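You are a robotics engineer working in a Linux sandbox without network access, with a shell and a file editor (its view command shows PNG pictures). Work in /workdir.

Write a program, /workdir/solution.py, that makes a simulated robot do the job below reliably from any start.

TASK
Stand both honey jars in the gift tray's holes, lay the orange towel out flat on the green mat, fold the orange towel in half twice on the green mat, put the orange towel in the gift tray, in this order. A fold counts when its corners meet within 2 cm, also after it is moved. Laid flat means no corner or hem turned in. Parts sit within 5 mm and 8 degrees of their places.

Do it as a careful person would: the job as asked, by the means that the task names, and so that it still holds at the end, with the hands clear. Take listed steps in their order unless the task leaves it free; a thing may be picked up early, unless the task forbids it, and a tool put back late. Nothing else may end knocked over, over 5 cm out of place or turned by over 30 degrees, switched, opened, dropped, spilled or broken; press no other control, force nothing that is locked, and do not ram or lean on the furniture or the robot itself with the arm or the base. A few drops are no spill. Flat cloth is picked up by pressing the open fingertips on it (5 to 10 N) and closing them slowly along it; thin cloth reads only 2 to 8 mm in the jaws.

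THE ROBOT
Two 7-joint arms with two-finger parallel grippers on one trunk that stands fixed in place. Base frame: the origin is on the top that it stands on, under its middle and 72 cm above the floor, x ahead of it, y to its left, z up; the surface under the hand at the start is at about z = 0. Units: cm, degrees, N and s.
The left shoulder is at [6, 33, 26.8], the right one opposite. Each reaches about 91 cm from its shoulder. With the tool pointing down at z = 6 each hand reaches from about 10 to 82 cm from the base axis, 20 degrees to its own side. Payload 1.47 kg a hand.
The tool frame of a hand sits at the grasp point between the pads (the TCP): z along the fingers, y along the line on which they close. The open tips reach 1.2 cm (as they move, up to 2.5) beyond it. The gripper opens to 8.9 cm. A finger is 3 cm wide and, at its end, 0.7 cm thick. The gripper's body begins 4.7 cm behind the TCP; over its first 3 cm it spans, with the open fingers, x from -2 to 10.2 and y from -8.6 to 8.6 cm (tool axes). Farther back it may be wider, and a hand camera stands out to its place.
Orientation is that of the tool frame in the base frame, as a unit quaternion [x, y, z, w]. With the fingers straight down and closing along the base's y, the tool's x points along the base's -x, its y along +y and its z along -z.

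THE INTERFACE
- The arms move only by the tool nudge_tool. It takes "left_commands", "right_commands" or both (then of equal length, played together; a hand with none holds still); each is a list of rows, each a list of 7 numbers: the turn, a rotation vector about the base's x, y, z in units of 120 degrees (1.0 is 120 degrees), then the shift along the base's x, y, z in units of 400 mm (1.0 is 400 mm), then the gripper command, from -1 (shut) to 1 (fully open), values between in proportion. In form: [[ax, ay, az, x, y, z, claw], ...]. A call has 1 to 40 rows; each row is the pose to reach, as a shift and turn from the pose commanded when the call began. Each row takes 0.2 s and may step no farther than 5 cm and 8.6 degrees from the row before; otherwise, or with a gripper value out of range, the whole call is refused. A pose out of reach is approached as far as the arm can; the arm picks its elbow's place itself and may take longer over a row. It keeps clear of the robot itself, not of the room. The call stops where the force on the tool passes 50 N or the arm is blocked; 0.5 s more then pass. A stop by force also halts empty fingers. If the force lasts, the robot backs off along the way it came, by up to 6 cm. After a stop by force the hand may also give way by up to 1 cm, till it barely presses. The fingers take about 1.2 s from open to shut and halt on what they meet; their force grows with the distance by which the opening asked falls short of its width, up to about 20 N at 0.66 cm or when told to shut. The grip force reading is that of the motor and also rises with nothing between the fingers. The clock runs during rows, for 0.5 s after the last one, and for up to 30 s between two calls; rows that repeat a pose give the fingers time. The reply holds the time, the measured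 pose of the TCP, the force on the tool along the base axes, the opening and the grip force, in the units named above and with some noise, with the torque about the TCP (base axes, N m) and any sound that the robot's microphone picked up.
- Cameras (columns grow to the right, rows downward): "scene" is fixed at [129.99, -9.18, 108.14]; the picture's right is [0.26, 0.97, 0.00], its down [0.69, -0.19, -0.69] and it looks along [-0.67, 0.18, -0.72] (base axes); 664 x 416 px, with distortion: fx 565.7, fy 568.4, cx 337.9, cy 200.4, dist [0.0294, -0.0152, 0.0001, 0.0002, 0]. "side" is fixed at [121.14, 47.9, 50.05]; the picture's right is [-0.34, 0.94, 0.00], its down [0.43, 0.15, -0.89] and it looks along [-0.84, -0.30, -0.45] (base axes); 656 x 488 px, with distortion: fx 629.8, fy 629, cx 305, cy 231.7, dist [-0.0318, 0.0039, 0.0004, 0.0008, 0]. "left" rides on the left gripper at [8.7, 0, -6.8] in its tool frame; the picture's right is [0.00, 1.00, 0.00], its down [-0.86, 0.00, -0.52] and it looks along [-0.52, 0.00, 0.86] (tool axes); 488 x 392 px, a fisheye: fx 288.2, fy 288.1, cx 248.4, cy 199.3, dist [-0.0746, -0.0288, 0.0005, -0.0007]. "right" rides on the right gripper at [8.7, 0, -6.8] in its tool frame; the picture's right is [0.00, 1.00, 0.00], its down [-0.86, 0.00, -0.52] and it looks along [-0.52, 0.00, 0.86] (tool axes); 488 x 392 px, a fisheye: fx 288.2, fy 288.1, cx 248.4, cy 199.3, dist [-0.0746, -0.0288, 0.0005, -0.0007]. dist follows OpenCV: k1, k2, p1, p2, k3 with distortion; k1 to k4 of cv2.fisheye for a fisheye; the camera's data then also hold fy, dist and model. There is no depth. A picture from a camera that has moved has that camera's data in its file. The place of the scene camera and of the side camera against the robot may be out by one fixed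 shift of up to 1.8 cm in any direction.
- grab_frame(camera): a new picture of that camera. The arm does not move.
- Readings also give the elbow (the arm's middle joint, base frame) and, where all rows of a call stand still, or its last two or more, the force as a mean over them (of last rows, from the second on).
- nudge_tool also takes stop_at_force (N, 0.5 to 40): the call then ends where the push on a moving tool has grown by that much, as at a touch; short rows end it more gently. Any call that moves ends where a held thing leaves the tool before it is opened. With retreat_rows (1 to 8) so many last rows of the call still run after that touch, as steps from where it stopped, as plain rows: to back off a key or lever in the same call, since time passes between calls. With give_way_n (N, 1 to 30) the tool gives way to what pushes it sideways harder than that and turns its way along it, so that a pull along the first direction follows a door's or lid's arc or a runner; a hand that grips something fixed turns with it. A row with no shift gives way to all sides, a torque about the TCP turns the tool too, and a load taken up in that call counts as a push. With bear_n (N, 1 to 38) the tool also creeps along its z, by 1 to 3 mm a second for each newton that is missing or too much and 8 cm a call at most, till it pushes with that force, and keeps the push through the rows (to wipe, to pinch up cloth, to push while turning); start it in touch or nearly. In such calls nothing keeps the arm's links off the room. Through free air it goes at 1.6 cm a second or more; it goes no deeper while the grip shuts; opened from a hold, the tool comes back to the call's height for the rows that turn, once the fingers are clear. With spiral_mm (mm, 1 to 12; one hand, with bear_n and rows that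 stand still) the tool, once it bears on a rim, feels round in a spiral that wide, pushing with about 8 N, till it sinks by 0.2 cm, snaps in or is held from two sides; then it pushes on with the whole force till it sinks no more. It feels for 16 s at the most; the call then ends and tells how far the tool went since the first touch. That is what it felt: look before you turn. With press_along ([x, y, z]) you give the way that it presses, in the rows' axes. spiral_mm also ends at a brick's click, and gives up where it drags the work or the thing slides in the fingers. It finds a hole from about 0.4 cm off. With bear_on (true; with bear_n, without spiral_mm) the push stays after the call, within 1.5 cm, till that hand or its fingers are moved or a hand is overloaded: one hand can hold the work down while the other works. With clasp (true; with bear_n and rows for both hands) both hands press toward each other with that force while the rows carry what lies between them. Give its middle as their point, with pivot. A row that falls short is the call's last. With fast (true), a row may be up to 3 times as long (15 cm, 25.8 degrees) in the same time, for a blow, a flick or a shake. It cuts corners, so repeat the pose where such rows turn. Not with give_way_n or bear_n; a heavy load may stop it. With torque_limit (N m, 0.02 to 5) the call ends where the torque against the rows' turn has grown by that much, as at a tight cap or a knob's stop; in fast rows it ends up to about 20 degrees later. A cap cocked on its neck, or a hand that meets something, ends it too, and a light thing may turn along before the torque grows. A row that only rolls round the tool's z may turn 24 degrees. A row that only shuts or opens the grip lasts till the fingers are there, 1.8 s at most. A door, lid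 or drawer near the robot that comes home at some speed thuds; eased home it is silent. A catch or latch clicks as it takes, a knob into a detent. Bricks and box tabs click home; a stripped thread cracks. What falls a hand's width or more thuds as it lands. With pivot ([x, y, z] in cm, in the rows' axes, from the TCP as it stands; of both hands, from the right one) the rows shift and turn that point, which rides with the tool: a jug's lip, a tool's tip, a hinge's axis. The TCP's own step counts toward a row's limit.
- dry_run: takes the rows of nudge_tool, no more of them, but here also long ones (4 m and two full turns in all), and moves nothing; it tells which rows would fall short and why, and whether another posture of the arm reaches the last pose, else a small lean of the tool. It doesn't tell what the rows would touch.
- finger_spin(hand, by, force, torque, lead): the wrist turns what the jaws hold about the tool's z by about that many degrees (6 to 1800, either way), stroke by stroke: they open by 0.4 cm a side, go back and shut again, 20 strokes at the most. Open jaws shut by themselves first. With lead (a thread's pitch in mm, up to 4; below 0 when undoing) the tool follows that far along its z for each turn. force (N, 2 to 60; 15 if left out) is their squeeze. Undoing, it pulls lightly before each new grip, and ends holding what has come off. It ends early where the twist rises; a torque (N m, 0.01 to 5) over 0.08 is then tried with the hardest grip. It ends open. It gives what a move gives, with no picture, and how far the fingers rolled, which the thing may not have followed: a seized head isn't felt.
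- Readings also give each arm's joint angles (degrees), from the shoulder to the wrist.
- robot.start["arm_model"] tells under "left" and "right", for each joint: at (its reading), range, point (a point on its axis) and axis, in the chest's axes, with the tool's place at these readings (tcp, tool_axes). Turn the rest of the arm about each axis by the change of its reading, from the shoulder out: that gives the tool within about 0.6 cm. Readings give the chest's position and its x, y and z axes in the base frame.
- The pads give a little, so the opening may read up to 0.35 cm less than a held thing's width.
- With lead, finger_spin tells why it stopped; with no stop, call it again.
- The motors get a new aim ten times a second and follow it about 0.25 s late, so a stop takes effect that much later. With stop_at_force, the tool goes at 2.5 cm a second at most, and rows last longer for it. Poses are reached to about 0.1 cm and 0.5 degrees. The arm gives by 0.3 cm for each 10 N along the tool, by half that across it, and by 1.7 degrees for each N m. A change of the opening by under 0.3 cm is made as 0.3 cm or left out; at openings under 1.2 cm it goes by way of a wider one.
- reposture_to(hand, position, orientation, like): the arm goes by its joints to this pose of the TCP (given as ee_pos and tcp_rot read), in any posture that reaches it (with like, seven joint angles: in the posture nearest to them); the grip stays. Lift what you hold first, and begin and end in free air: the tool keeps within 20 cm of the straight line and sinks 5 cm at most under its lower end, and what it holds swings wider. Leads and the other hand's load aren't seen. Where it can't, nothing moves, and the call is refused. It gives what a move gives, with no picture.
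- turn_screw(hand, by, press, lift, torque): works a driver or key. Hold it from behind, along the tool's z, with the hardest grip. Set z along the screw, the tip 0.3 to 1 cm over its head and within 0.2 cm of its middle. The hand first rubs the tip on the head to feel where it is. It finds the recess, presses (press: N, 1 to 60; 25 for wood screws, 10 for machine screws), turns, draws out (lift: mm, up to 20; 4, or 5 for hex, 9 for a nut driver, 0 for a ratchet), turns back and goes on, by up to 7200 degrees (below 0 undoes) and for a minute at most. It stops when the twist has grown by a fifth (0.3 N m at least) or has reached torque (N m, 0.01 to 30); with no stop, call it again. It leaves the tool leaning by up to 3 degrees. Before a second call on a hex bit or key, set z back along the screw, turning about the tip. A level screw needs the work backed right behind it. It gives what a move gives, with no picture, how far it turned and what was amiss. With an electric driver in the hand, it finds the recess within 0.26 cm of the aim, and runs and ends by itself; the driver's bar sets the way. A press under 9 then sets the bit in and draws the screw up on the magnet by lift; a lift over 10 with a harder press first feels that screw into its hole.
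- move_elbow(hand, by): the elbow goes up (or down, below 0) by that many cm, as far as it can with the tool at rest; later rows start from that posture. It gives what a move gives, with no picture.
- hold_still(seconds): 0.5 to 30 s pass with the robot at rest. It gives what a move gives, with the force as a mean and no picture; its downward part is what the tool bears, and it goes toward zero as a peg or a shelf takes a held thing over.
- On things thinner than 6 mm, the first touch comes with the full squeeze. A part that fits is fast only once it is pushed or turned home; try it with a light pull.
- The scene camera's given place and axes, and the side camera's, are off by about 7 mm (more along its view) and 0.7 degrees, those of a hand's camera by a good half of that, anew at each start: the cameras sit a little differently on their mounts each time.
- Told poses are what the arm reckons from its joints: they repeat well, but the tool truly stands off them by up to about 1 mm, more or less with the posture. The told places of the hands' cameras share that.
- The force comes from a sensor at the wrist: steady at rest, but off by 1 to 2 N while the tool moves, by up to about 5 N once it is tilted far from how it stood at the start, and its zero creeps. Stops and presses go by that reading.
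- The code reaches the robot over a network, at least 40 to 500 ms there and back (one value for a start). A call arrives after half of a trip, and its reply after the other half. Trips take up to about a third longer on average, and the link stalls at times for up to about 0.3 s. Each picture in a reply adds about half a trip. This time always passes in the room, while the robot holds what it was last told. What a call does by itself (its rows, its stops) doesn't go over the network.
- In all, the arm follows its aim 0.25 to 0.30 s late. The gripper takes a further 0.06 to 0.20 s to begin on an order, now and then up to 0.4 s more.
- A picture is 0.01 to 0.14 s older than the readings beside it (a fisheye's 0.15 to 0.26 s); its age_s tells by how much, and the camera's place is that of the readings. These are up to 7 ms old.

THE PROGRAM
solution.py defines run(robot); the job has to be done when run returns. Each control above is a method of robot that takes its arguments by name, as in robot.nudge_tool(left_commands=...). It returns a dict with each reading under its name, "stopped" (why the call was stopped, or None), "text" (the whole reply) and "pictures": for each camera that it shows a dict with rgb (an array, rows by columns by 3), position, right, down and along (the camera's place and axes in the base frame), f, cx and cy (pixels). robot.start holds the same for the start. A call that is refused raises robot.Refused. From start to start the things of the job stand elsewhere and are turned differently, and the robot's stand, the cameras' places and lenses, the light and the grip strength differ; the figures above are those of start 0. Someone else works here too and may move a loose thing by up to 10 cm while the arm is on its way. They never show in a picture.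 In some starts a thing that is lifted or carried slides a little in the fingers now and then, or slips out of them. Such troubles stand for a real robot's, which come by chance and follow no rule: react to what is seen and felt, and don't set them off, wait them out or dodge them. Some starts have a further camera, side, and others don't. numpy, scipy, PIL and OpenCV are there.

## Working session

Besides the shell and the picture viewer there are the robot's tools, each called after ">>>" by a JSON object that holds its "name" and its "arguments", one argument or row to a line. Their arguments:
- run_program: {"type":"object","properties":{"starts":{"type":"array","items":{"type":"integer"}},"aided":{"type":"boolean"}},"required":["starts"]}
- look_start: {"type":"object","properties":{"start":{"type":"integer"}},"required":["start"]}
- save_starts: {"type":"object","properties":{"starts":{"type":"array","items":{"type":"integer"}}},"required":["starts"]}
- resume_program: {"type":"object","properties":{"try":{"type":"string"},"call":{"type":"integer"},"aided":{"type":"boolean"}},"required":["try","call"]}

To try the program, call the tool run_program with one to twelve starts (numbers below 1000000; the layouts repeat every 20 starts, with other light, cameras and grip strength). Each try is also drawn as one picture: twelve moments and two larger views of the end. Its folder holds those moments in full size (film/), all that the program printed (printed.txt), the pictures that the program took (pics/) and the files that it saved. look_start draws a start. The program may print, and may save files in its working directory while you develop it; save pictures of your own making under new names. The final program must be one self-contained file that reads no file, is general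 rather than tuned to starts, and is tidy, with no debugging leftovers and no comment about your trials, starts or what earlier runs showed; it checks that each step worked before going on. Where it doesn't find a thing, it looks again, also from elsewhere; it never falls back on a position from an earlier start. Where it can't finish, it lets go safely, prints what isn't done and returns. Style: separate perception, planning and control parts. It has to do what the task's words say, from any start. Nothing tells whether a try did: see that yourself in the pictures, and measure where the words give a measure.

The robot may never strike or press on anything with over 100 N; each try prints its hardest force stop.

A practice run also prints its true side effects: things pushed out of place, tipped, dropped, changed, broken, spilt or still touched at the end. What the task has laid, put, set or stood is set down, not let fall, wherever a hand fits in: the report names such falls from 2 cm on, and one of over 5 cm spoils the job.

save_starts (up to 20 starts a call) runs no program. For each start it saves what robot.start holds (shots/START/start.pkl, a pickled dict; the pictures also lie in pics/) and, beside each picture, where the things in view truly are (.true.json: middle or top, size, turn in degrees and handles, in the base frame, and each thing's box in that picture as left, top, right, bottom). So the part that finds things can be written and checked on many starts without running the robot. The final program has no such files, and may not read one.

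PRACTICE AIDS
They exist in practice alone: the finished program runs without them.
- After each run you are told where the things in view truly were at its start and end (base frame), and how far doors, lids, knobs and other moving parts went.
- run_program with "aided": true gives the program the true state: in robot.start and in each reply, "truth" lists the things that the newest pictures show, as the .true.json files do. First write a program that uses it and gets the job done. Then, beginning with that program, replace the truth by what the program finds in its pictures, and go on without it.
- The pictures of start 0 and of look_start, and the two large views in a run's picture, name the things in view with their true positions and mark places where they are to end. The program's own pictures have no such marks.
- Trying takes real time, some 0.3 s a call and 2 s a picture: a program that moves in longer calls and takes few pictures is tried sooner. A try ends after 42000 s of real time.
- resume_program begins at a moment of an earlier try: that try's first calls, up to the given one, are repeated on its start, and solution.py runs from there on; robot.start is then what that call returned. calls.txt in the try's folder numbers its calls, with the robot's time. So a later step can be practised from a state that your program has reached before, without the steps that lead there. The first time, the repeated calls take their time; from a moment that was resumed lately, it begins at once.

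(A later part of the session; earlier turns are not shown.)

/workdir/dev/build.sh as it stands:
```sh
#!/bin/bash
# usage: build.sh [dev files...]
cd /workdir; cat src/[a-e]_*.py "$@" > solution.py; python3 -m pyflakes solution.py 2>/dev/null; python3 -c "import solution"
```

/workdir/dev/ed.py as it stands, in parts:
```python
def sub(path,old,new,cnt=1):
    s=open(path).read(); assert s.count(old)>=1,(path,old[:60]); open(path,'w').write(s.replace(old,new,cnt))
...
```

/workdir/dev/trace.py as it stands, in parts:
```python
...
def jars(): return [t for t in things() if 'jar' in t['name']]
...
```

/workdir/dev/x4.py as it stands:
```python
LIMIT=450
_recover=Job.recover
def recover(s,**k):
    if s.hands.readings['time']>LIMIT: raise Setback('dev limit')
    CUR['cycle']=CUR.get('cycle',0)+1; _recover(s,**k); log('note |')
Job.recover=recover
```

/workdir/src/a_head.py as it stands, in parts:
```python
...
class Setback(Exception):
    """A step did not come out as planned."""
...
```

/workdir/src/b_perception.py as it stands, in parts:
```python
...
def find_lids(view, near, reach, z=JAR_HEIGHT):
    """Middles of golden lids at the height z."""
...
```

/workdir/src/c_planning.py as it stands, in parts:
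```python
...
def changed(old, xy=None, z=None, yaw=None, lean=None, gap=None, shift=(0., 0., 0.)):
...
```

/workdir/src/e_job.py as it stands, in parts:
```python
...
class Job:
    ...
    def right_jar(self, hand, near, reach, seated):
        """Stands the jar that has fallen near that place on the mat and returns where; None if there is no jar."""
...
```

```bash
cd /workdir && cat src/c_planning.py src/d_control.py
```

```text
# ----------------------------------------------------------------- planning

def pose(xy, z, yaw=180., lean=(0., 0.), gap=0.):
    """A hand's pose. At yaw 180 its camera is on the far side; lean is where and how far the fingers point."""
    return np.array([xy[0], xy[1], z, yaw, lean[0], lean[1], gap], float)


def changed(old, xy=None, z=None, yaw=None, lean=None, gap=None, shift=(0., 0., 0.)):
    new = old.copy()
    for part, value in ((slice(0, 2), xy), (2, z), (3, yaw), (slice(4, 6), lean), (6, gap)):
        if value is not None:
            new[part] = value
    new[:3] += shift
    return new


def raised(old, by):
    return changed(old, shift=(0., 0., by))


def orientation(p):
    lean = Rotation.from_rotvec([p[5], -p[4], 0], degrees=True)
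    return lean * Rotation.from_euler('z', p[3], degrees=True) * Rotation.from_quat([0, 1, 0, 0])


def nearest_hand(xy):
    return min(HANDS, key=lambda hand: np.linalg.norm(xy - SHOULDER[hand]))


def easy_yaw(hand, xy):
    """The yaw at which the wrist is in the middle of its range."""
    return bearing(xy - SHOULDER[hand]) + 180.


def lean_to_reach(hand, xy):
    """Close to its shoulder or to the trunk a hand has to point its fingers toward them."""
    inward = SHOULDER[hand] - xy
    return (unit(inward) * np.interp(np.linalg.norm(inward), [11., 14., 22.], [36., 22., 0.])
            - unit(xy) * np.interp(np.linalg.norm(xy), [8., 15.], [20., 0.]))


def fingertips(hand, xy, height=0., yaw=180., gap=0., lean=(0., 0.)):
    """The pose that has the fingertips at that height over xy."""
    p = pose(xy, height, yaw, lean + lean_to_reach(hand, np.asarray(xy)), gap)
    length = np.interp(gap, [4., 5., 6., 7., 8., FULL_GAP], [2.5, 2.4, 2.25, 2., 1.65, 1.2])
    p[:3] -= orientation(p).apply([0, 0, length])
    return raised(p, np.abs(orientation(p).as_matrix()[2, :2]) @ [1.2, .7])


def watching(xy, height, yaw=180., pitch=13.):
    """The pose that has the camera at that height over xy; at a pitch of 31 it looks straight down."""
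    p = pose(xy, height, yaw, -pitch * heading(yaw), FULL_GAP)
    p[:3] -= orientation(p).apply(CAMERA_IN_TOOL)
    return p


def parked(hand):
    return pose(SHOULDER[hand] * [1, 1.55] + [25, 0], 28., gap=FULL_GAP)


def way_round(hand, start, goal, height, parts=5):
    """Up to the height, in an arc round the shoulder, and down to the goal."""
    def polar(p):
        out = p[:2] - SHOULDER[hand]
        lean = complex(*p[4:6]) / complex(*heading(p[3]))
        return np.array([np.linalg.norm(out), bearing(out), max(p[2], height), p[3], lean.real, lean.imag])

    way = [changed(start, z=max(start[2], height))]
    for radius, azimuth, z, yaw, ahead, aside in np.linspace(polar(start), polar(goal), parts + 1)[1:]:
        lean = ahead * heading(yaw) + aside * heading(yaw + 90)
        way.append(pose(SHOULDER[hand] + radius * heading(azimuth), z, yaw, lean, goal[6]))
    return way + [goal]


def jar_walls(jars):
    return np.array([[*(jar + JAR_RADIUS * heading(angle)), z]
                     for jar in jars for angle in range(0, 360, 20) for z in (4., 6., 8.1)]).reshape(-1, 3)


def compartment_of(tray):
    return Rectangle(tray.place(*COMPARTMENT), nearest_turn(tray.turn, 0.), COMPARTMENT_SIZE)


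def tray_rims(tray):
    return np.concatenate([np.linspace([*a, TRAY_RIM], [*b, TRAY_RIM], 40)
                           for corners in (tray.corners(), compartment_of(tray).corners())
                           for a, b in zip(corners, np.roll(corners, 1, 0))])


def clearance(grip, obstacles):
    """The room between the open gripper at that pose and those points."""
    points = (obstacles - grip[:3]) @ orientation(grip).as_matrix()
    boxes = (([-1.5, -4.6, 0.], [1.5, 4.6, 2.5]), ([-1.5, -6., -2.], [1.5, 6., 0.]),
             ([-2., -8.6, -4.7], [2., 8.6, -2.]), ([-2., -8.6, -12.], [12., 8.6, -4.7]))
    return min(np.linalg.norm(points - np.clip(points, low, high), axis=1).min(initial=2.) for low, high in boxes)


def jar_grips(hand, jar, hole, others):
    """Pairs of poses, for taking the jar and for setting it in the hole, that keep it upright; the best first."""
    def choices(place, z, pitch):
        needed = lean_to_reach(hand, place)
        for off in range(-90, 91, 15):
            yaw = easy_yaw(hand, place) + off
            grip = pose(place, z, yaw, pitch * heading(yaw), JAR_GAP)
            room = clearance(grip, jar_walls(others))
            if room > .4 and grip[4:6] @ unit(needed) >= np.linalg.norm(needed) - 2:
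                yield abs(off) / 30 - 2 * room, grip

    pairs = [(pitch / 5 + cost + more, take, put) for pitch in (0., 12., 20., 26., 32.)
             for cost, take in choices(jar, JAR_GRIP, pitch)
             for more, put in choices(hole, JAR_GRIP + TRAY_FLOOR, pitch)]
    return [pair[1:] for pair in sorted(pairs, key=lambda pair: pair[0])]


def rightings(hand, middle, axis, spot, obstacles):
    """Pairs of poses for taking a fallen jar and for holding it over the spot, turned by up to 90 degrees toward upright."""
    tilt, easy = np.degrees(np.arccos(axis[2])), easy_yaw(hand, middle[:2])
    turn, needed = tilt if tilt < 80 else 90. if tilt < 105 else tilt - 90., lean_to_reach(hand, middle[:2])
    lids = [bearing(axis)] if 15 < tilt < 165 else easy + np.array([180., 135., 225., 90., 270.])
    for side, lid, depth in product((1, -1), lids, (1., 1.9)):
        yaw = nearest_turn(lid + 90. + 90. * side, easy, 360.)
        pitch = np.clip(needed @ heading(yaw), side * turn - 70., side * turn + 45.)
        take = pose(middle[:2], middle[2], yaw, needed + (pitch - needed @ heading(yaw)) * heading(yaw), JAR_GAP)
        take[:3] += (.3 + axis[2]) * axis - orientation(take).apply([0, 0, depth])
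        if abs(yaw - easy) < 150. and clearance(take, obstacles) > .15:
            pitch -= side * turn
            yaw = easy_yaw(hand, spot) - 90. * (pitch < -15.)
            yield take, pose(spot, 9., yaw, pitch * heading(yaw))


def freeing(hand, middle, axis, spot, obstacles):
    """Poses between which the fingers, astride a lying jar, slide it into the open."""
    offsets = middle[:2] - obstacles[:, :2]
    distances = np.linalg.norm(offsets, axis=1)
    shift = 3.5 * unit(unit(distances ** -4) @ offsets) if distances.min() < 8. else 6. * unit(spot - middle[:2])
    yaw = nearest_turn(bearing(axis), easy_yaw(hand, middle[:2]))
    return [fingertips(hand, xy, middle[2] + .75 * JAR_RADIUS, yaw, 3.5) for xy in (middle[:2], middle[:2] + shift)]


def distance_to_way(way, xy):
    points = np.concatenate([np.linspace(a[:2], b[:2], 8) for a, b in zip(way, way[1:])])
    return np.linalg.norm(points - xy, axis=1).min()


def both_hands(middle, span, height, line=-90., yaw=180., lean=(0., 0.), gap=0.):
    """Poses for both hands, span apart; line is the bearing from the left fingertips to the right ones."""
    half = heading(line) * span / 2
    return {hand: fingertips(hand, middle + side * half, height, yaw, gap, lean) for hand, side in zip(HANDS, (-1, 1))}


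def in_turn(*stations):
    """Joins poses for several hands into a way for each."""
    return {hand: [station[hand] for station in stations] for hand in stations[0]}


def tip_grip(hand, tip, inward, gap):
    """The pose for pinching a corner that lies alone."""
    at = tip + (gap / 2 + .2) * inward
    return fingertips(hand, at, 0., nearest_turn(bearing(inward) + 90., (easy_yaw(hand, at) + 180) / 2), gap)


def laying_down(start, end, span, hanging):
    """Stations that trail cloth from both hands, from start toward end.

    The way sinks at 45 degrees, but less steeply while the cloth touches down, so that its hem is drawn out.
    """
    length, along, drop = np.linalg.norm(end - start), unit(end - start), hanging + 1.2
    spare = max(length - drop, 3.)
    for part in np.linspace(0, 1, 9):
        done = min(part * drop + spare * np.interp(part, [0, .25, 1], [0, .6, 1]), length)
        yield both_hands(start + along * done, span, hanging + 2. - part * drop)


def wrists_have_room(station):
    wrists = {hand: (p[:3] - orientation(p).apply([0, 0, WRIST_TO_TOOL]))[:2] for hand, p in station.items()}
    return all(np.linalg.norm(wrist - SHOULDER[hand]) > 21.5 and np.linalg.norm(wrist) > 14.5
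               for hand, wrist in wrists.items())


def combing(sheet, span, brink, crease, most_roll):
    """Stations that take a sheet, lifted by its middle line, to lie doubled with its crease at that place.

    The halves are turned to face the robot, hung over the table's edge and drawn back across it, which keeps
    them straight and together. The hands roll toward the halves, so that the outer one isn't drawn shorter.
    """
    hanging, y = sheet.size[1] / 2, crease[1]

    def across(x, height, roll):
        return both_hands(np.array([x, y]), span, height, yaw=90., lean=(roll, 0.))

    roll = next((roll for roll in range(most_roll, 0, -5) if wrists_have_room(across(crease[0], 1., roll))), 0)
    turning = np.linspace([*sheet.middle, sheet.turn], [min(brink - 8., 46.), y, -90.], 7)
    return [*(both_hands(np.array(xy), span, hanging + 1.5, line, line + 180.) for *xy, line in turning),
            *[across(brink + 3., hanging + 1.5, most_roll + 10.)] * 3, across(brink + 3., .57 * hanging, most_roll + 10.),
            across(brink - .77 * hanging, .57 * hanging, roll + 10.), across(crease[0], 1., roll)]


def on_inner_finger(xy, outward, roll, gap):
    """The pose that has the inner finger's edge on xy; the outer finger is raised by the roll."""
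    p = pose(xy, .5, bearing(outward) + 90., roll * outward, gap)
    p[:3] -= orientation(p).apply([0, gap / 2, 2.5])
    return p


def scooping(spine, outward):
    """Poses in which one finger holds a packet down behind its spine while the other curls the spine up."""
    return [on_inner_finger(spine - 2.5 * outward, outward, roll, gap)
            for roll, gap in ((-6., 3.8), (-8., 2.2), (15., 1.7), (25., 1.))]


def over_the_rim(compartment):
    """The low way on which a packet, held by its spine, is drawn into the compartment from its minus y side."""
    onward = compartment.axes()[1]
    return [fingertips('left', compartment.place(0., y), height, compartment.turn + 180., lean=-roll * onward)
            for y, height, roll in ((-19.6, 5, 25), (-13.6, 9, 35), (-7.6, 10, 45), (-2.6, 8, 45), (2.6, 5, 40), (5.8, 1.8, 25))]


def spreading_place(mat):
    """Where the towel is to lie flat: far out on the mat, and a little askew if it has to pass the robot's foot."""
    size = np.array([TOWEL_WIDTH, TOWEL_LENGTH])
    far, right = min(mat.corners()[:, 0].max() - 3.7, 56.), mat.corners()[:, 1].min() + 3.
    foot = SHOULDER['left'][0] + FOOT_RADIUS
    if far - TOWEL_WIDTH > foot:
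        return Rectangle(size / 2 + [far - TOWEL_WIDTH, right], 0., size)
    return Rectangle(size / 2 + [foot - 1.3, right], -5., size)


# ------------------------------------------------------------------ control

class Arms:
    """Moves the two hands along straight lines between poses and keeps the newest readings."""

    def __init__(self, robot):
        self.robot = robot
        self.readings = dict(robot.start)
        self.aim = {}
        for hand in HANDS:
            self.aim[hand] = pose((0, 0), 0, gap=FULL_GAP)
            self.adopt_measured(hand)

    def at(self, hand):
        return np.array(self.readings[hand + '_ee_pos'], float)

    def turned(self, hand):
        return Rotation.from_quat(self.readings[hand + '_tcp_rot'])

    def tips(self, hand):
        return self.at(hand) + self.turned(hand).apply([0, 0, 2.5])

    def span(self):
        return np.linalg.norm(self.tips('left') - self.tips('right'))

    def width(self, hand):
        return self.readings[hand + '_grip_width']

    def call(self, control, **arguments):
        try:
            reply = getattr(self.robot, control)(**arguments)
        except self.robot.Refused as refusal:
            raise Setback(f'{control} was refused: {refusal}')
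        self.readings.update(reply)
        return reply

    def adopt_measured(self, hand):
        fingers = self.turned(hand).apply([0, 0, 1])
        lean = unit(fingers[:2]) * np.degrees(np.arccos(np.clip(-fingers[2], -1, 1)))
        upright = Rotation.from_rotvec([-lean[1], lean[0], 0], degrees=True) * self.turned(hand)
        yaw = nearest_turn(bearing(upright.apply([-1, 0, 0])), self.aim[hand][3], 360.)
        self.aim[hand] = pose(self.at(hand), self.at(hand)[2], yaw, lean, self.aim[hand][6])

    def commands(self, paths):
        rows = {}
        for hand, poses in paths.items():
            back = self.turned(hand).inv()
            rows[hand + '_commands'] = [
                [*((orientation(p) * back).as_rotvec(degrees=True) / 120).tolist(),
                 *((p[:3] - self.at(hand)) / 40).tolist(),
                 float(np.clip(2 * p[6] / FULL_GAP - 1, -1, 1))] for p in poses]
        return rows

    def interpolate(self, ways, step, turn):
        """Cuts the ways, lists of poses of equal length for each hand, into rows that keep in step."""
        paths = {hand: [] for hand in ways}
        last = {hand: changed(self.aim[hand], xy=self.at(hand)[:2], z=self.at(hand)[2]) for hand in ways}
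        for stops in zip(*ways.values()):
            stops = dict(zip(ways, stops))
            legs = [stops[hand] - last[hand] for hand in ways]
            count = int(np.ceil(max(max(np.linalg.norm(d[:3]) / step, (abs(d[3]) + np.linalg.norm(d[4:6])) / turn, 1)
                                    for d in legs)))
            for hand, d in zip(ways, legs):
                paths[hand] += [last[hand] + d * k / count for k in range(1, count + 1)]
            last = stops
        return paths

    def follow(self, ways, step=4.5, turn=7., **options):
        """Moves through the ways and returns why the move was stopped, or None."""
        paths = self.interpolate(ways, step, turn)
        count = len(next(iter(paths.values())))
        for first in range(0, count, 40):
            part = {hand: poses[first:first + 40] for hand, poses in paths.items()}
            stopped = self.call('nudge_tool', **self.commands(part), **options)['stopped']
            for hand, poses in part.items():
                self.aim[hand] = poses[-1].copy()
            if stopped or 'bear_n' in options or any(self.is_off(hand) for hand in part):
                for hand in part:
                    self.adopt_measured(hand)
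                return stopped or (None if 'bear_n' in options else 'fell short')
        return None

    def is_off(self, hand):
        twist = (orientation(self.aim[hand]) * self.turned(hand).inv()).magnitude()
        return np.linalg.norm(self.aim[hand][:3] - self.at(hand)) > 1.5 or np.degrees(twist) > 3

    def can_follow(self, ways):
        return 'fall short' not in self.robot.dry_run(**self.commands(self.interpolate(ways, 60., 60.)))['text']

    def reposture(self, hand, goal):
        """Goes to the pose with the elbow straight up and the wrist in the middle of its range."""
        azimuth, mirror = bearing(goal[:2] - SHOULDER[hand]), np.sign(SHOULDER[hand][1])
        like = [-mirror * azimuth, -15., 0., 110., 0., 75., mirror * (goal[3] - azimuth - 180.)]
        self.call('reposture_to', hand=hand, position=goal[:3].tolist(),
                  orientation=orientation(goal).as_quat().tolist(), like=np.array(like).tolist())
        self.aim[hand] = changed(goal, gap=self.aim[hand][6])
        self.adopt_measured(hand)

    def contortion(self, hand):
        """How awkwardly the arm stands: over 1 with the elbow far out to one side or the wrist flipped over."""
        wrist = self.at(hand) - self.turned(hand).apply([0, 0, WRIST_TO_TOOL])
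        aside = (self.readings[hand + '_elbow'][:2] - SHOULDER[hand]) @ normal(unit(wrist[:2] - SHOULDER[hand]))
        return max(abs(aside) / 24., abs(self.readings[hand + '_joint angles'][4]) / 125.)


class Hands(Arms):
    """What the hands can do with jars and cloth. A skill that doesn't work raises Setback."""

    def move(self, ways, **options):
        stopped = self.follow(ways, **options)
        if stopped:
            raise Setback(stopped)

    def travel(self, goals, height=16.):
        """Takes empty hands to their goals over everything that stands on the table."""
        def ways():
            return {hand: way_round(hand, self.aim[hand], goal, height) + [goal] for hand, goal in goals.items()}

        if max(map(self.contortion, goals)) > 1. or self.follow(ways()):
            self.rest(list(goals))
            self.move(ways())

    def rest(self, hands):
        """Takes empty hands aside and there, well apart, brings their arms out of any awkward posture."""
        stuck = self.follow({hand: way_round(hand, self.aim[hand], parked(hand), 18.) for hand in hands})
        if stuck:
            for hand in sorted(hands, key=lambda hand: np.linalg.norm(self.at(hand) - parked(hand)[:3])) * 2:
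                out = self.at(hand)[:2] - SHOULDER[hand]
                xy = SHOULDER[hand] + unit(out) * np.clip(np.linalg.norm(out), 28., 34.)
                self.follow({hand: [changed(self.aim[hand], z=max(self.at(hand)[2], 14.))]})
                self.follow({hand: [changed(self.aim[hand], xy=xy, z=24.)]})
                self.follow({hand: way_round(hand, self.aim[hand], parked(hand), 18.)})
        for hand in hands:
            if (stuck or self.contortion(hand) > .4) and self.at(hand)[2] > 18. and self.span() > 42.:
                with suppress(Setback):
                    self.reposture(hand, parked(hand))

    def picture(self, hand, goal, **others):
        self.travel({hand: goal, **others})
        return self.snapshot(hand)

    def snapshot(self, hand):
        return self.call('grab_frame', camera=hand)['pictures'][hand]

    def set_gap(self, hands, gap):
        self.follow({hand: [changed(self.aim[hand], gap=gap)] * 2 for hand in hands})

    def lower(self, hand, goal, force):
        """Goes to the goal unless the hand touches something first, and tells whether it did."""
        return self.follow({hand: [goal]}, step=.5, stop_at_force=force) is not None

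    def let_go(self, hands, gap=4.):
        self.set_gap(hands, gap)
        up = {hand: [raised(self.aim[hand], 6.)] for hand in hands}
        if self.follow(up):
            self.follow(up)

    def take_jar(self, hand, grip):
        self.travel({hand: raised(grip, 5.3)}, 12.)
        if self.lower(hand, grip, 5.):
            raise Setback('the fingers met something beside the jar')
        self.set_gap([hand], 0.)
        if abs(self.width(hand) - 2 * JAR_RADIUS) > .5:
            raise Setback('the jar is not in the fingers')

    def seat_jar(self, hand, seated):
        """Lowers the held jar into a hole, feeling for it if the jar lands on the rim."""
        self.lower(hand, raised(seated, -.6), 4.)
        if 1.4 < self.at(hand)[2] - seated[2] < 2.8:
            self.follow({hand: [self.aim[hand]] * 3}, bear_n=8., spiral_mm=5., press_along=[0, 0, -1])
        if self.at(hand)[2] > seated[2] + 1.6:
            raise Setback('the jar did not go into the hole')

    def reach_down(self, poses):
        self.travel({hand: raised(p, 5.) for hand, p in poses.items()}, 12.)
        self.move({hand: [raised(p, .45)] for hand, p in poses.items()}, step=2.)

    def rise(self, hands, by=6.):
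        self.move({hand: [raised(self.aim[hand], by)] for hand in hands}, step=by / 3)

    def pinch(self, grips, force=7.):
        self.reach_down(grips)
        self.gather(grips, 1.3, force)

    def gather(self, hands, gathered, force):
        """Presses the open fingertips on the cloth, gathers a ridge between them, shuts on it and lifts it a little."""
        self.follow({hand: [changed(self.aim[hand], gap=gap) for gap in np.linspace(self.aim[hand][6], gathered, 7)]
                     for hand in hands}, bear_n=force)
        self.set_gap(hands, 0.)
        self.rise(hands, 2.)
        self.check_held(hands)

    def scoop(self, hand, poses):
        self.reach_down({hand: poses[0]})
        for p in poses:
            self.follow({hand: list(np.linspace(self.aim[hand], p, 3))}, turn=4., bear_n=4., press_along=[0, 0, -1])
        self.follow({hand: [changed(raised(self.aim[hand], .2), gap=0.)] * 2})
        self.rise([hand], 1.)
        self.check_held([hand])

    def pin(self, hand):
        """Holds the cloth under the fingertips down till that hand is moved again."""
        self.follow({hand: [self.aim[hand]] * 2}, bear_n=8., bear_on=True, press_along=[0, 0, -1])

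    def stroke(self, ways, force=4.):
        """Bears on the cloth under the fingertips, takes it along the ways and lifts off."""
        self.follow({hand: [self.aim[hand]] + [raised(p, .3) for p in way] for hand, way in ways.items()},
                    step=.8, turn=5., bear_n=force, press_along=[0, 0, -1])
        self.rise(ways)

    def holds(self, hand):
        return self.aim[hand][6] < .5 and self.width(hand) >= ONE_LAYER

    def check_held(self, hands):
        if not all(self.holds(hand) for hand in hands):
            raise Setback('the fingers are empty')

    def put_back(self, hands):
        """Lowers the hands till they or what they hold touch down, and lets go."""
        self.follow({hand: [changed(self.aim[hand], z=3.1)] for hand in hands}, step=1., stop_at_force=4.)
        self.let_go(hands, max(4., *(self.width(hand) + 2.2 for hand in hands)))

    def carry(self, ways, step=3.):
        self.move(ways, step=step)
        self.check_held(ways)

    def stretch(self, middle, height, widest):
        """Draws the hands apart till the cloth between them is taut, and returns their distance."""
        if not self.follow(in_turn(both_hands(middle, widest, height)), step=.5, stop_at_force=2.5):
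            raise Setback('the towel did not come taut')
        self.check_held(HANDS)
        return self.span() - .5
```

```bash
cd /workdir && cat src/e_job.py; cat dev/ed.py; cat dev/s.py
```

```text
# ------------------------------------------------------------------ the job

class Job:
    def __init__(self, robot):
        self.hands = Hands(robot)
        self.mounts = {hand: np.zeros(6) for hand in HANDS}
        self.mat = self.brink = self.tray = None

    # Looking

    def look(self, hand, goal, **others):
        return View(self.hands.picture(hand, goal, **others), self.mounts[hand])

    def search(self, what, lookouts, find):
        """Looks from one place after another till find makes the thing out."""
        for xy, height in lookouts:
            hand = nearest_hand(np.array(xy))
            other = HANDS[hand == 'left']
            found = find(self.look(hand, watching(xy, height), **{other: parked(other)}))
            if found is not None:
                return found
        raise Setback(f'{what} is nowhere to be seen')

    def survey(self):
        """Finds the mat, and by its straight sides how the hand cameras truly sit."""
        self.hands.reposture('right', pose((35, -30), 30))
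        self.hands.reposture('left', pose((38, 22), 32))
        mat = self.search('the mat', [((40, 12), 46), ((40, -20), 46), ((40, 40), 46)], rough_mat)
        over = np.array([max(mat.middle[0], 32.), mat.middle[1]])
        pictures = [('left', self.hands.picture('left', watching(over, height, yaw, 31.), right=parked('right')))
                    for height, yaw in ((44, 100), (46, 180), (38, 260))]
        mat = Rectangle.around(np.concatenate([mat_points(View(picture)) for _, picture in pictures]))
        pictures += [('right', self.hands.picture('right', watching(over - [0, 8], 42, yaw, 25.), left=parked('left')))
                     for yaw in (200, 265)]
        self.mat, self.mounts = fit_mat(pictures, mat)
        self.brink = find_brink(View(pictures[0][1], self.mounts['left']), self.mat)

    def beside_mat(self, x, y):
        return np.array([max(self.mat.middle[0] + x, 30.), self.mat.middle[1] + y])

    def locate_tray(self):
        lookouts = [(self.beside_mat(x, y), 44) for x, y in ((4, 37), (12, 30), (-4, 42), (4, -37))]
        self.tray = self.search('the tray', lookouts, find_tray)

    def loose_jars(self, hand, seated):
        """Where jars stand beside the tray; if there are none, one that has fallen is stood there first."""
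        def find(view):
            lids = [lid for lid in find_lids(view, view.origin[:2], 32.)
                    if self.tray.outside(view.on_level(view.pixels(np.r_[lid, JAR_HEIGHT]), HOLE_RIM)) > -1.
                    and self.tray.outside(lid) > 1. and clear_of_robot(lid) > 0]
            righted = (self.right_jar(hand, near, 5., seated) for near in ([] if lids else find_stray_jars(view, seated)))
            return lids or next(([jar] for jar in righted if jar is not None), None)

        lookouts = [(self.beside_mat(x, y), 40) for x, y in ((2, 14), (4, 42), (8, -5), (-8, 0), (0, -20), (-12, 55))]
        return self.search('a jar', lookouts, find)

    def silhouette(self, xy, height=46., hand='left', z=.3, **others):
        return towel_on_mat(self.look(hand, watching(xy, height), **others), self.mat, self.brink, z)

    def measure(self, expected, z=.3):
        """Looks at the towel where it should lie as that rectangle; returns its silhouette and true rectangle."""
        cloth = self.silhouette(expected.middle, min(max(expected.size) + 6., 46.), z=z, right=parked('right'))
        return cloth, cloth.rectangle(expected.size)

    def locate_heap(self):
        lookouts = [(self.beside_mat(x, y), 44) for x, y in ((5, -22), (5, 5), (15, -35), (-5, -40))]
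        return self.search('the towel', lookouts, lambda view: find_heap(view, self.mat, self.tray))

    # The jars

    def stand_jars(self):
        self.locate_tray()
        hand = nearest_hand(self.tray.middle)
        holes = sorted(HOLES, key=lambda hole: np.linalg.norm(self.tray.place(*hole) - SHOULDER[hand]))
        if np.linalg.norm(lean_to_reach(hand, self.tray.place(*holes[0]))) < 5:
            holes.reverse()
        for count, hole in enumerate(holes):
            self.fill_hole(hand, hole, holes[:count])

    def fill_hole(self, hand, hole, filled):
        for _ in range(7):
            place, seated = self.tray.place(*hole), [self.tray.place(*other) for other in filled]
            view = self.look(hand, fingertips(hand, place, 17., easy_yaw(hand, place), FULL_GAP))
            if any(np.linalg.norm(lid - place) < 1. for lid in find_lids(view, place, 5., JAR_HEIGHT + TRAY_FLOOR)):
                return
            try:
                place = find_hole(view, place)
                if place is None:
                    raise Setback('the hole is not where it was')
                self.move_jar(hand, place, seated)
            except Setback:
                self.free_hands()
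                self.locate_tray()
                with suppress(Setback):
                    self.right_jar(hand, self.tray.place(*np.mean(HOLES, axis=0)), 9., seated)
                self.free_hands()
        raise Setback('a jar does not stand in its hole')

    def move_jar(self, hand, hole, seated):
        jars = sorted(self.loose_jars(hand, seated), key=lambda jar: np.linalg.norm(jar - hole))
        others = jars[1:] + seated
        for take, put in jar_grips(hand, jars[0], hole, others)[:12]:
            if self.hands.can_follow({hand: way_round(hand, self.hands.aim[hand], take, 16.)
                                      + way_round(hand, take, put, 16.)}):
                break
        else:
            raise Setback('the jar is out of reach')
        view = self.look(hand, changed(take, z=19., gap=FULL_GAP))
        lids = [lid for lid in find_lids(view, jars[0], 6.) if np.linalg.norm(lid - jars[0]) < 2.]
        if not lids:
            raise Setback('the jar is not where it was')
        take = changed(take, xy=lids[0])
        self.hands.take_jar(hand, take)
        take, put = changed(take, gap=0.), changed(put, gap=0.)
        way = way_round(hand, take, raised(put, 5.), JAR_GRIP + TRAY_RIM + 2.)
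        if any(distance_to_way(way, other) < 8.2 for other in others):
            way = way_round(hand, take, raised(put, 5.), JAR_GRIP + JAR_HEIGHT + 3.)
        self.hands.carry({hand: way})
        try:
            self.hands.seat_jar(hand, put)
        except Setback:
            self.hands.carry({hand: way_round(hand, self.hands.aim[hand], raised(take, 3.), 18.)})
            raise
        self.hands.let_go([hand], JAR_GAP - .3)

    def right_jar(self, hand, near, reach, seated):
        """Stands the jar that has fallen near that place on the mat and returns where; None if there is no jar."""
        hands, spot = self.hands, SHOULDER[hand] + 46. * unit(self.mat.middle + [13., -15.] - SHOULDER[hand])
        obstacles = np.r_[tray_rims(self.tray), jar_walls(seated)]
        for _ in range(6):
            over = SHOULDER[hand] + unit(near - SHOULDER[hand]) * np.clip(np.linalg.norm(near - SHOULDER[hand]), 19., 62.)
            views = [self.look(hand, fingertips(hand, over, 20., easy_yaw(hand, over) + off, FULL_GAP)) for off in (-90, 0, 90)]
            jar = fit_jar(views, near, reach, seated)
            if jar is None:
                return None
            middle, axis = jar
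            if axis[2] > .95 and np.linalg.norm(middle[:2] - spot) < 6.:
                return middle[:2]
            for take, put in rightings(hand, middle, axis, spot, obstacles):
                if hands.can_follow({hand: way_round(hand, hands.aim[hand], take, 16.)}):
                    hands.take_jar(hand, take)
                    hands.carry({hand: way_round(hand, hands.aim[hand], put, 17. if self.tray.outside(near) < 9. else 8.)})
                    hands.put_back([hand])
                    hands.rest([hand])
                    near, reach = spot, 7.
                    break
            else:
                start, end = freeing(hand, middle, axis, spot, obstacles)
                hands.reach_down({hand: raised(start, .5)})
                hands.stroke({hand: [end]}, 3.)
                near, reach = end[:2], 7.
        raise Setback('a jar lies on its side')

    # Spreading the towel

    def insist(self, hands, pinch):
        """Calls pinch, with the number of the try, till it doesn't fail."""
        for count in range(2):
            try:
                return pinch(count)
            except Setback:
                self.hands.put_back([hand for hand in hands if self.hands.at(hand)[2] < 8.] or hands)
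        return pinch(2)

    def take_tip(self, hand, over, direction, **others):
        """Pinches the corner that sticks out farthest in that direction."""
        def pinch(count):
            tip = self.silhouette(over, 36., hand, **others).tip(direction)
            self.hands.pinch({hand: tip_grip(hand, *tip, 4.2 + count)})

        self.insist([hand], pinch)

    def lane(self):
        """The x along which the towel is trailed, well away from the table's edge."""
        return min(self.brink - 19., 36.)

    def trail(self, hand):
        """Trails the towel, held anywhere, over the mat; the left hand takes the corner that comes last."""
        x, y = self.lane(), self.mat.middle[1]
        side, first, clear = (1, y + 22., 42.) if hand == 'left' else (-1, y - 33., 24.)
        top = pose((x, first), 42.)
        self.hands.carry({hand: [changed(self.hands.aim[hand], z=clear), top, top, top, pose((x, first - 2 * side), 39.),
                                 pose((x, first - 42 * side), 21.), pose((x, first - 49 * side), 4.)]})
        self.hands.let_go([hand], 6.)
        self.take_tip('left', (max(x, 31.), y + 5. * side - 5.), heading(90 * side), right=parked('right'))

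    def take_heap(self, hand, heap):
        """Pinches the towel anywhere."""
        grip, other = fingertips(hand, heap, .3, 180., 7.), HANDS[hand == 'left']
        self.hands.travel({other: parked(other), hand: raised(grip, 7.)})
        self.hands.lower(hand, grip, 4.)
        self.hands.gather([hand], 2., 5.)

    def take_corner(self):
        """Gets a corner of the towel into the left hand."""
        if not any(map(self.hands.holds, HANDS)):
            heap = self.locate_heap()
            if self.mat.outside(heap) < -6.:
                self.take_tip('left', (max(heap[0], 32.), heap[1]), heading(-55.), right=parked('right'))
            else:
                self.take_heap('left' if heap[1] > self.mat.middle[1] else 'right', heap)
        if self.hands.holds('right'):
            self.trail('right')

    def take_diagonal(self, middle):
        """From one corner in the left hand to opposite corners in both; returns their distance."""
        hands, x = self.hands, self.lane() - 1.
        top, over = fingertips('left', (x, -2.), 53., lean=25. * heading(-50)), (max(x + 1., 31.), 8.)
        for _ in range(4):
            hands.carry({'left': [changed(hands.aim['left'], z=max(hands.aim['left'][2], 24.)), top, top, top,
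                                  raised(top, -2.), pose((x + 1., 32), 37.), pose((x + 1., 37), 29.)]})
            tail = None
            with suppress(Setback):
                tail = self.silhouette(over, 36., 'right').tip(heading(-90))[0]
            if tail is None or tail[1] > 18.:
                hands.travel({'right': parked('right')})
                self.trail('left')
                continue
            self.take_tip('right', over, heading(-90))
            hands.carry(in_turn(both_hands(middle, 30., 30.)))
            span = hands.stretch(middle, 30., 55.)
            if span > TOWEL_LENGTH - 2.:
                return span
            self.keep_towel_in('right')
            self.trail('right')
        raise Setback('the hands do not get opposite corners')

    def take_long_hem(self):
        """From any heap to both hands holding the ends of a long hem; returns their distance."""
        hands, near = self.hands, min(self.brink - 24., 25.)
        y = self.mat.middle[1] + near - 29.
        start, end = np.array([min(self.brink - 4., 53.), y]), np.array([near, y])
        self.take_corner()
        span = self.take_diagonal(start)
        self.lay(start, end, span, 25.)
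        hands.carry(in_turn(*[both_hands(end, span - 3., 7.)] * 2))
        view = View(hands.snapshot('right'), self.mounts['right'])
        hand, side = ('left', 1) if stripe_bearing(view, end + [3.5, 14. - span / 2]) > 0 else ('right', -1)
        hands.carry(in_turn(both_hands(end, span, .8)))
        hands.let_go([hand])
        self.take_tip(hand, (min(start[0] - 7., 44.), y + 8. * side), heading(25 * side))

        middle = np.array([30., self.mat.middle[1] - 1.])
        hands.carry(in_turn(both_hands(middle, 26., 34.)))
        span = hands.stretch(middle, 34., 45.)
        if span < TOWEL_WIDTH - 1.:
            raise Setback('the hands do not hold a long hem')
        return span

    def lay(self, start, end, span, hanging):
        first, *stations = laying_down(start, end, span, hanging)
        self.hands.carry(in_turn(first, first))
        self.hands.carry(in_turn(*stations), step=2.5)

    def spread(self):
        """Lays the towel flat and returns its rectangle.

        The held hem is let go just beyond the table's edge, where its creases fall open, and then drawn back.
        One hand or the other has the towel all that time.
        """
        place, hands = spreading_place(self.mat), self.hands
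        end = np.array([self.brink + 2.5, max(place.middle[1], self.mat.middle[1] - 2.)])
        span = self.take_long_hem()
        self.lay(np.array([max(end[0] - TOWEL_WIDTH - 9., 19.), end[1]]), end, span, TOWEL_WIDTH - 1.)
        hands.let_go(['left'])
        cloth = self.silhouette((self.brink - 16., end[1] + 3.), 42.)
        seen = cloth.rectangle(place.size)
        if abs(seen.size[1] - TOWEL_LENGTH) > 6. or cloth.outline[:, 0].min() > self.brink - 17.:
            raise Setback('the towel did not open out')

        sheet = replace(seen, middle=seen.place((TOWEL_WIDTH - seen.size[0]) / 2, 0.), size=place.size)
        spots = {'left': (-13., 9.), 'right': (-13., -16.)} if place.turn else {'left': (-12.5, 16.), 'right': (-12.5, -16.)}
        hands.reach_down({'left': fingertips('left', sheet.place(*spots['left']))})
        hands.pin('left')
        hands.let_go(['right'])
        hands.reach_down({'right': fingertips('right', sheet.place(*spots['right']))})
        hands.stroke({hand: [fingertips(hand, place.place(*spot))] for hand, spot in spots.items()})
        return self.smooth_corners(place)

    def smooth_corners(self, sheet):
        """Strokes out the corners that are bent or turned in, and returns the flat towel's rectangle."""
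        for tolerance in (.55, .8, None):
            cloth, sheet = self.measure(replace(sheet, size=np.array([TOWEL_WIDTH, TOWEL_LENGTH])))
            bent = [corner for corner in sheet.corners()
                    if tolerance and cloth.missing(corner) > tolerance and clear_of_robot(corner) > 6.]
            if not bent or cloth.flaw(sheet) > 7. or sheet.size[1] < TOWEL_LENGTH - 2.5:
                break
            for corner in bent:
                self.smooth_corner(sheet, corner)
        if cloth.flaw(sheet) > 1. or np.abs(sheet.size - [TOWEL_WIDTH, TOWEL_LENGTH]).max() > .9:
            raise Setback('the towel does not lie flat')
        return sheet

    def smooth_corner(self, sheet, corner):
        """One hand holds the long hem down while the other strokes along it and out over the corner."""
        end, side = np.sign(sheet.local(corner))
        hand, other = HANDS[::int(side)]

        def on_hem(which, inside):
            return fingertips(which, corner - np.array([1.4 * end, inside * side]) @ sheet.axes(), 0., 180. + sheet.turn)

        self.hands.reach_down({hand: on_hem(hand, 9.), other: on_hem(other, 31.)})
        self.hands.pin(other)
        self.hands.stroke({hand: [on_hem(hand, -1.5)]}, 3.)
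        self.hands.rise([other])

    # Folding

    def lift_middle(self, sheet, doubled):
        """Pinches both ends of the sheet's middle line; tells whether all layers come up, and evenly."""
        hands, (gap, force) = self.hands, (5., 11.) if doubled else (4., 7.)
        try:
            hands.pinch(both_hands(sheet.middle, sheet.size[0] - 2.8, 0., sheet.turn, 180. + sheet.turn, gap=gap), force)
            hands.rise(HANDS, 3.)
            even = not doubled or is_even(
                [towel_on_mat(View(hands.snapshot(hand), self.mounts[hand]), self.mat, self.brink).sides(sheet, end)
                 for hand, end in zip(HANDS, (-1, 1))], sheet)
        except Setback:
            return False
        return even and all(1.5 * ONE_LAYER < hands.width(hand) < .8 for hand in HANDS)

    def smooth_middle(self, sheet):
        """Draws a ridge along the sheet's middle line flat again, and returns the sheet's new rectangle."""
        for x in (sheet.size[0] / 2 - 3., max(3. - sheet.size[0] / 2, 22. - sheet.middle[0])):
            start, end = (both_hands(sheet.place(x, 0.), span, 0., sheet.turn - 90., sheet.turn + 180., gap=1.5) for span in (20., 27.))
            self.hands.reach_down(start)
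            self.hands.stroke(in_turn(end), 3.)
        cloth, smoothed = self.measure(sheet)
        if cloth.flaw(smoothed) > 1.4 or np.abs(smoothed.size - sheet.size).max() > 1.2:
            raise Setback('the towel is out of shape')
        return smoothed

    def fold(self, sheet, doubled):
        """Folds the sheet in half along its own x and returns the new rectangle, whose crease faces the robot."""
        hands, size = self.hands, np.array([sheet.size[1] / 2, sheet.size[0]])
        for _ in range(5):
            if self.lift_middle(sheet, doubled):
                break
            hands.put_back(HANDS)
            sheet = self.smooth_middle(sheet)
        else:
            raise Setback('the towel does not come up evenly')
        crease = np.array([min(self.brink - 4., 56.) - size[0], max(self.mat.corners()[:, 1].min() + size[1] / 2 + 1.5, 0.)])
        hands.carry(in_turn(*combing(sheet, hands.span(), self.brink, crease, 35 if doubled else 20)), step=2.2)
        hands.set_gap(HANDS, 3.)
        hands.move({hand: [changed(hands.aim[hand], shift=(-3., 0., 0.), lean=hands.aim[hand][4:6] - [7., 0.])] for hand in HANDS}, step=1.5)
        hands.rise(HANDS)
        hands.rest(HANDS)
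        cloth, folded = self.measure(Rectangle(crease + [size[0] / 2, 0.], 0., size), z=.6)
        if not is_neat(cloth, folded, size):
            raise Setback('the corners of the fold do not meet')
        return folded

    # Packing

    def pack(self, packet):
        """Turns the packet's spine to the tray, takes it by the spine and draws it in."""
        hands = self.hands
        self.locate_tray()
        compartment = compartment_of(self.tray)
        ready = Rectangle(compartment.place(0., -33.), compartment.turn, PACKET_SIZE)
        self.slide_packet(replace(packet, turn=packet.turn + 90.), ready, .3)

        def take_spine(_):
            packet = self.measure(ready, z=.6)[1]
            hands.scoop('left', scooping(packet.place(0., packet.size[1] / 2), heading(packet.turn + 90.)))

        self.insist(['left'], take_spine)
        hands.carry({'left': over_the_rim(compartment)}, step=2.)
        hands.let_go(['left'], 3.)
        for _ in range(3):
            cloth = towel_in_tray(self.look('left', watching(compartment.middle, 29.)), compartment)
            packet = cloth.rectangle(PACKET_SIZE)
            if not is_neat(cloth, packet, PACKET_SIZE):
                self.take_heap('left', packet.middle)
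                raise Setback('the folds came apart in the tray')
            if np.linalg.norm(packet.middle - compartment.middle) < .35 and abs(packet.turn - compartment.turn) < 4.:
                break
            self.slide_packet(packet, compartment, TRAY_FLOOR + .3)

    def slide_packet(self, start, goal, height):
        """Moves the packet with the open fingers on its middle; they close along the rectangles' own x."""
        first, last = (fingertips('left', place.middle, height, place.turn + 90., 7.8) for place in (start, goal))
        self.hands.reach_down({'left': first})
        self.hands.stroke({'left': [last]})

    # After a setback

    def bring_down(self, holding):
        """Takes the held towel over the mat and lowers it till it lies there."""
        hands = self.hands
        shift = [self.lane(), self.mat.middle[1] - 6.] - np.mean([hands.tips(hand)[:2] for hand in holding], axis=0)
        hands.follow({hand: [raised(hands.aim[hand], max(16. - hands.at(hand)[2], 0.))]
                      + [fingertips(hand, hands.tips(hand)[:2] + shift, z, hands.aim[hand][3])
                         for z in (max(hands.tips(hand)[2], 14.), 6.)] for hand in holding}, step=3.)

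    def keep_towel_in(self, hand):
        """Leaves the towel in that hand, or else in the other, and takes the free hand out of the way."""
        hands = self.hands
        if all(map(hands.holds, HANDS)):
            self.bring_down(HANDS)
        free = [HANDS[hand == 'left']] if hands.holds(hand) else [each for each in HANDS if not hands.holds(each)]
        hands.let_go(free, 6.)
        hands.rest(free)

    def free_hands(self):
        """Sets down whatever the hands hold and takes them aside."""
        hands = self.hands
        hands.call('hold_still', seconds=1.)
        holding = [hand for hand in HANDS if hands.holds(hand)]
        if holding and max(map(hands.width, holding)) < 3.:
            self.bring_down(holding)
        if holding:
            hands.put_back(holding)
        for hand in HANDS:
            if hands.at(hand)[2] < 16.:
                hands.let_go([hand], max(hands.width(hand), JAR_GAP))
        hands.rest(HANDS)

    def recover(self, keep_hold):
        """Gets ready to spread the towel anew; a corner that is still held saves looking for one."""
        if keep_hold:
            with suppress(Setback):
                return self.keep_towel_in('left')
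        self.free_hands()

    def fold_and_pack(self):
        """Goes through all steps of the towel, and from the beginning again where one does not come out well."""
        for attempt in range(ATTEMPTS):
            began = self.hands.readings['time']
            try:
                return self.pack(self.fold(self.fold(self.spread(), doubled=False), doubled=True))
            except Setback:
                if attempt == ATTEMPTS - 1:
                    raise
                self.recover(keep_hold=self.hands.readings['time'] - began > 30.)


def run(robot):
    job = Job(robot)
    steps = [(job.survey, 'find the mat'), (job.stand_jars, 'stand both jars in the holes'),
             (job.fold_and_pack, 'lay the towel flat, fold it twice and put it in the tray')]
    try:
        while steps:
            steps[0][0]()
            steps.pop(0)
    except Setback as setback:
        print(f'Not done, because {setback}:', '; '.join(name for _, name in steps))
    with suppress(Setback):
        job.free_hands()
def sub(path,old,new,cnt=1):
    s=open(path).read(); assert s.count(old)>=1,(path,old[:60]); open(path,'w').write(s.replace(old,new,cnt))
def cut(path,a,b,new):
    s=open(path).read(); i=s.index(a); j=s.index(b,i) if b else len(s); open(path,'w').write(s[:i]+new+s[j:])
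A,B,C,D,E='src/a_head.py','src/b_perception.py','src/c_planning.py','src/d_control.py','src/e_job.py'
"""compact digest of the logs of a run: s.py 031 [start...]"""
import re,sys,glob,json,numpy as np
fs=sorted(glob.glob(f'/workdir/runs/{sys.argv[1]}_start*/log.txt'),key=lambda f:int(f.split('start')[-1].split('/')[0]))
for f in fs:
    s=f.split('start')[-1].split('/')[0]
    if sys.argv[2:] and s not in sys.argv[2:]: continue
    out=[]; R=[json.loads(l) for l in open(f.replace('log.txt','data.jsonl'))]; rects=iter([r for r in R if r['tag']=='rect'])
    for l in open(f):
        w=l.split()
        if len(w)<2: continue
        m=re.search(r'C(\[\[.*?\]\]) o([\d.]+) top([-\d.]+)',l); C=np.array(json.loads(m.group(1))) if m else None
        H={h:(np.array(json.loads(p)),float(x)) for h,p,x in re.findall(r'([lr])(\[[-\d.,]+\]) w(-?[\d.]+)',l)}
        k=w[1]; at='@'+w[0].split('.')[0]
        if k=='note': out.append(' '.join(w[2:]).replace('|','\n   '))
        if k=='tip' and C is not None:
            tip=np.array(re.findall(r'-?\d+\.?\d*',l.split('tip')[1])[:2],float); t='t%.0f'%np.linalg.norm(C[:,:2]-tip,axis=1).min()
            if not out or not re.fullmatch(r't\d+',out[-1]): out.append(t)
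        if k in('gather','scoop'): out.append(('w' if k=='gather' else 'scoop')+'/'.join('%d'%(100*h[1]+.5) for h in H.values() if h[0][2]<7.5 and h[1]<3))
        if k=='stretch': out.append('S%.0f'%float(w[2]))
        if k=='sides': out.append('<'+','.join(re.findall(r'-?\d+\.?\d*',l.split('sides')[1]))+'>')
        if k=='lift_middle' and w[2]!='True': out.append('UNEVEN'+at)
        if k=='rectangle':
            r=next(rects); t=''
            if r['C']:
                c=np.array(r['C']); d=lambda i,j:np.linalg.norm(c[i]-c[j]); a=np.prod(r['size'])
                t=' o%.2f'%r['open'] if a>1000 else ' F1=%.1f,%.1f'%(d(1,2),d(0,3)) if a>500 else ' F2=%.1f'%max(d(i,j) for i in range(4) for j in range(4))
            out.append('[%.1fx%.1f f%.1f%s%s]'%(*r['R'][3:5],r['flaw'],t,at))
        if k=='!!': out.append('!!'+w[2]+':'+' '.join(l.split(w[2],1)[1].split(' l[')[0].split(';')[0].split()[-4:])+at)
        if k=='stop:' and 'left the tool' not in l: out.append('stop('+' '.join(l.split(' l[')[0].split(';')[0].split()[-3:])+')'+at)
        if k in('trail','smooth_corner','keep_towel_in'): out.append({'trail':'tr','smooth_corner':'iron','keep_towel_in':'keep'}[k])
        if k=='reposture' and float(w[0])>20: out.append('R'+w[2][0])
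        if k in('spread','pack','right_jar'): out.append(k.upper())
        if k=='END': out.append('END'+at+('' if C is None else ' %.1f z%.0f'%(max(np.linalg.norm(a-b) for a in C for b in C),C[:,2].min())))
        if 'Error' in l or 'Setback:' in l: out.append(l.strip()[:150])
    print(s+':',*out)
```

```bash
cd /workdir && cat > /tmp/e.py <<'EOF'
exec(open('dev/ed.py').read())
sub(E,"""        lids = [lid for lid in find_lids(view, jars[0], 6.) if np.linalg.norm(lid - jars[0]) < 2.]
        if not lids:
            raise Setback('the jar is not where it was')
        take = changed(take, xy=lids[0])
""","""        lids = [lid for lid in find_lids(view, jars[0], 14.) if all(np.linalg.norm(lid - other) > 2. for other in others)]
        if not lids:
            self.right_jar(hand, jars[0], 9., others)
        lids = [lid for lid in lids if np.linalg.norm(lid - jars[0]) < 2.]
        if not lids:
            raise Setback('the jar is not where it was')
        take = changed(take, xy=lids[0])
""")
EOF
python3 /tmp/e.py && dev/build.sh dev/trace.py dev/x4.py && du -sh keep runs && df -h . | tail -1
```

```text
73M	keep
803M	runs
/dev/vda        252G  2.5G   79G   3% /
```

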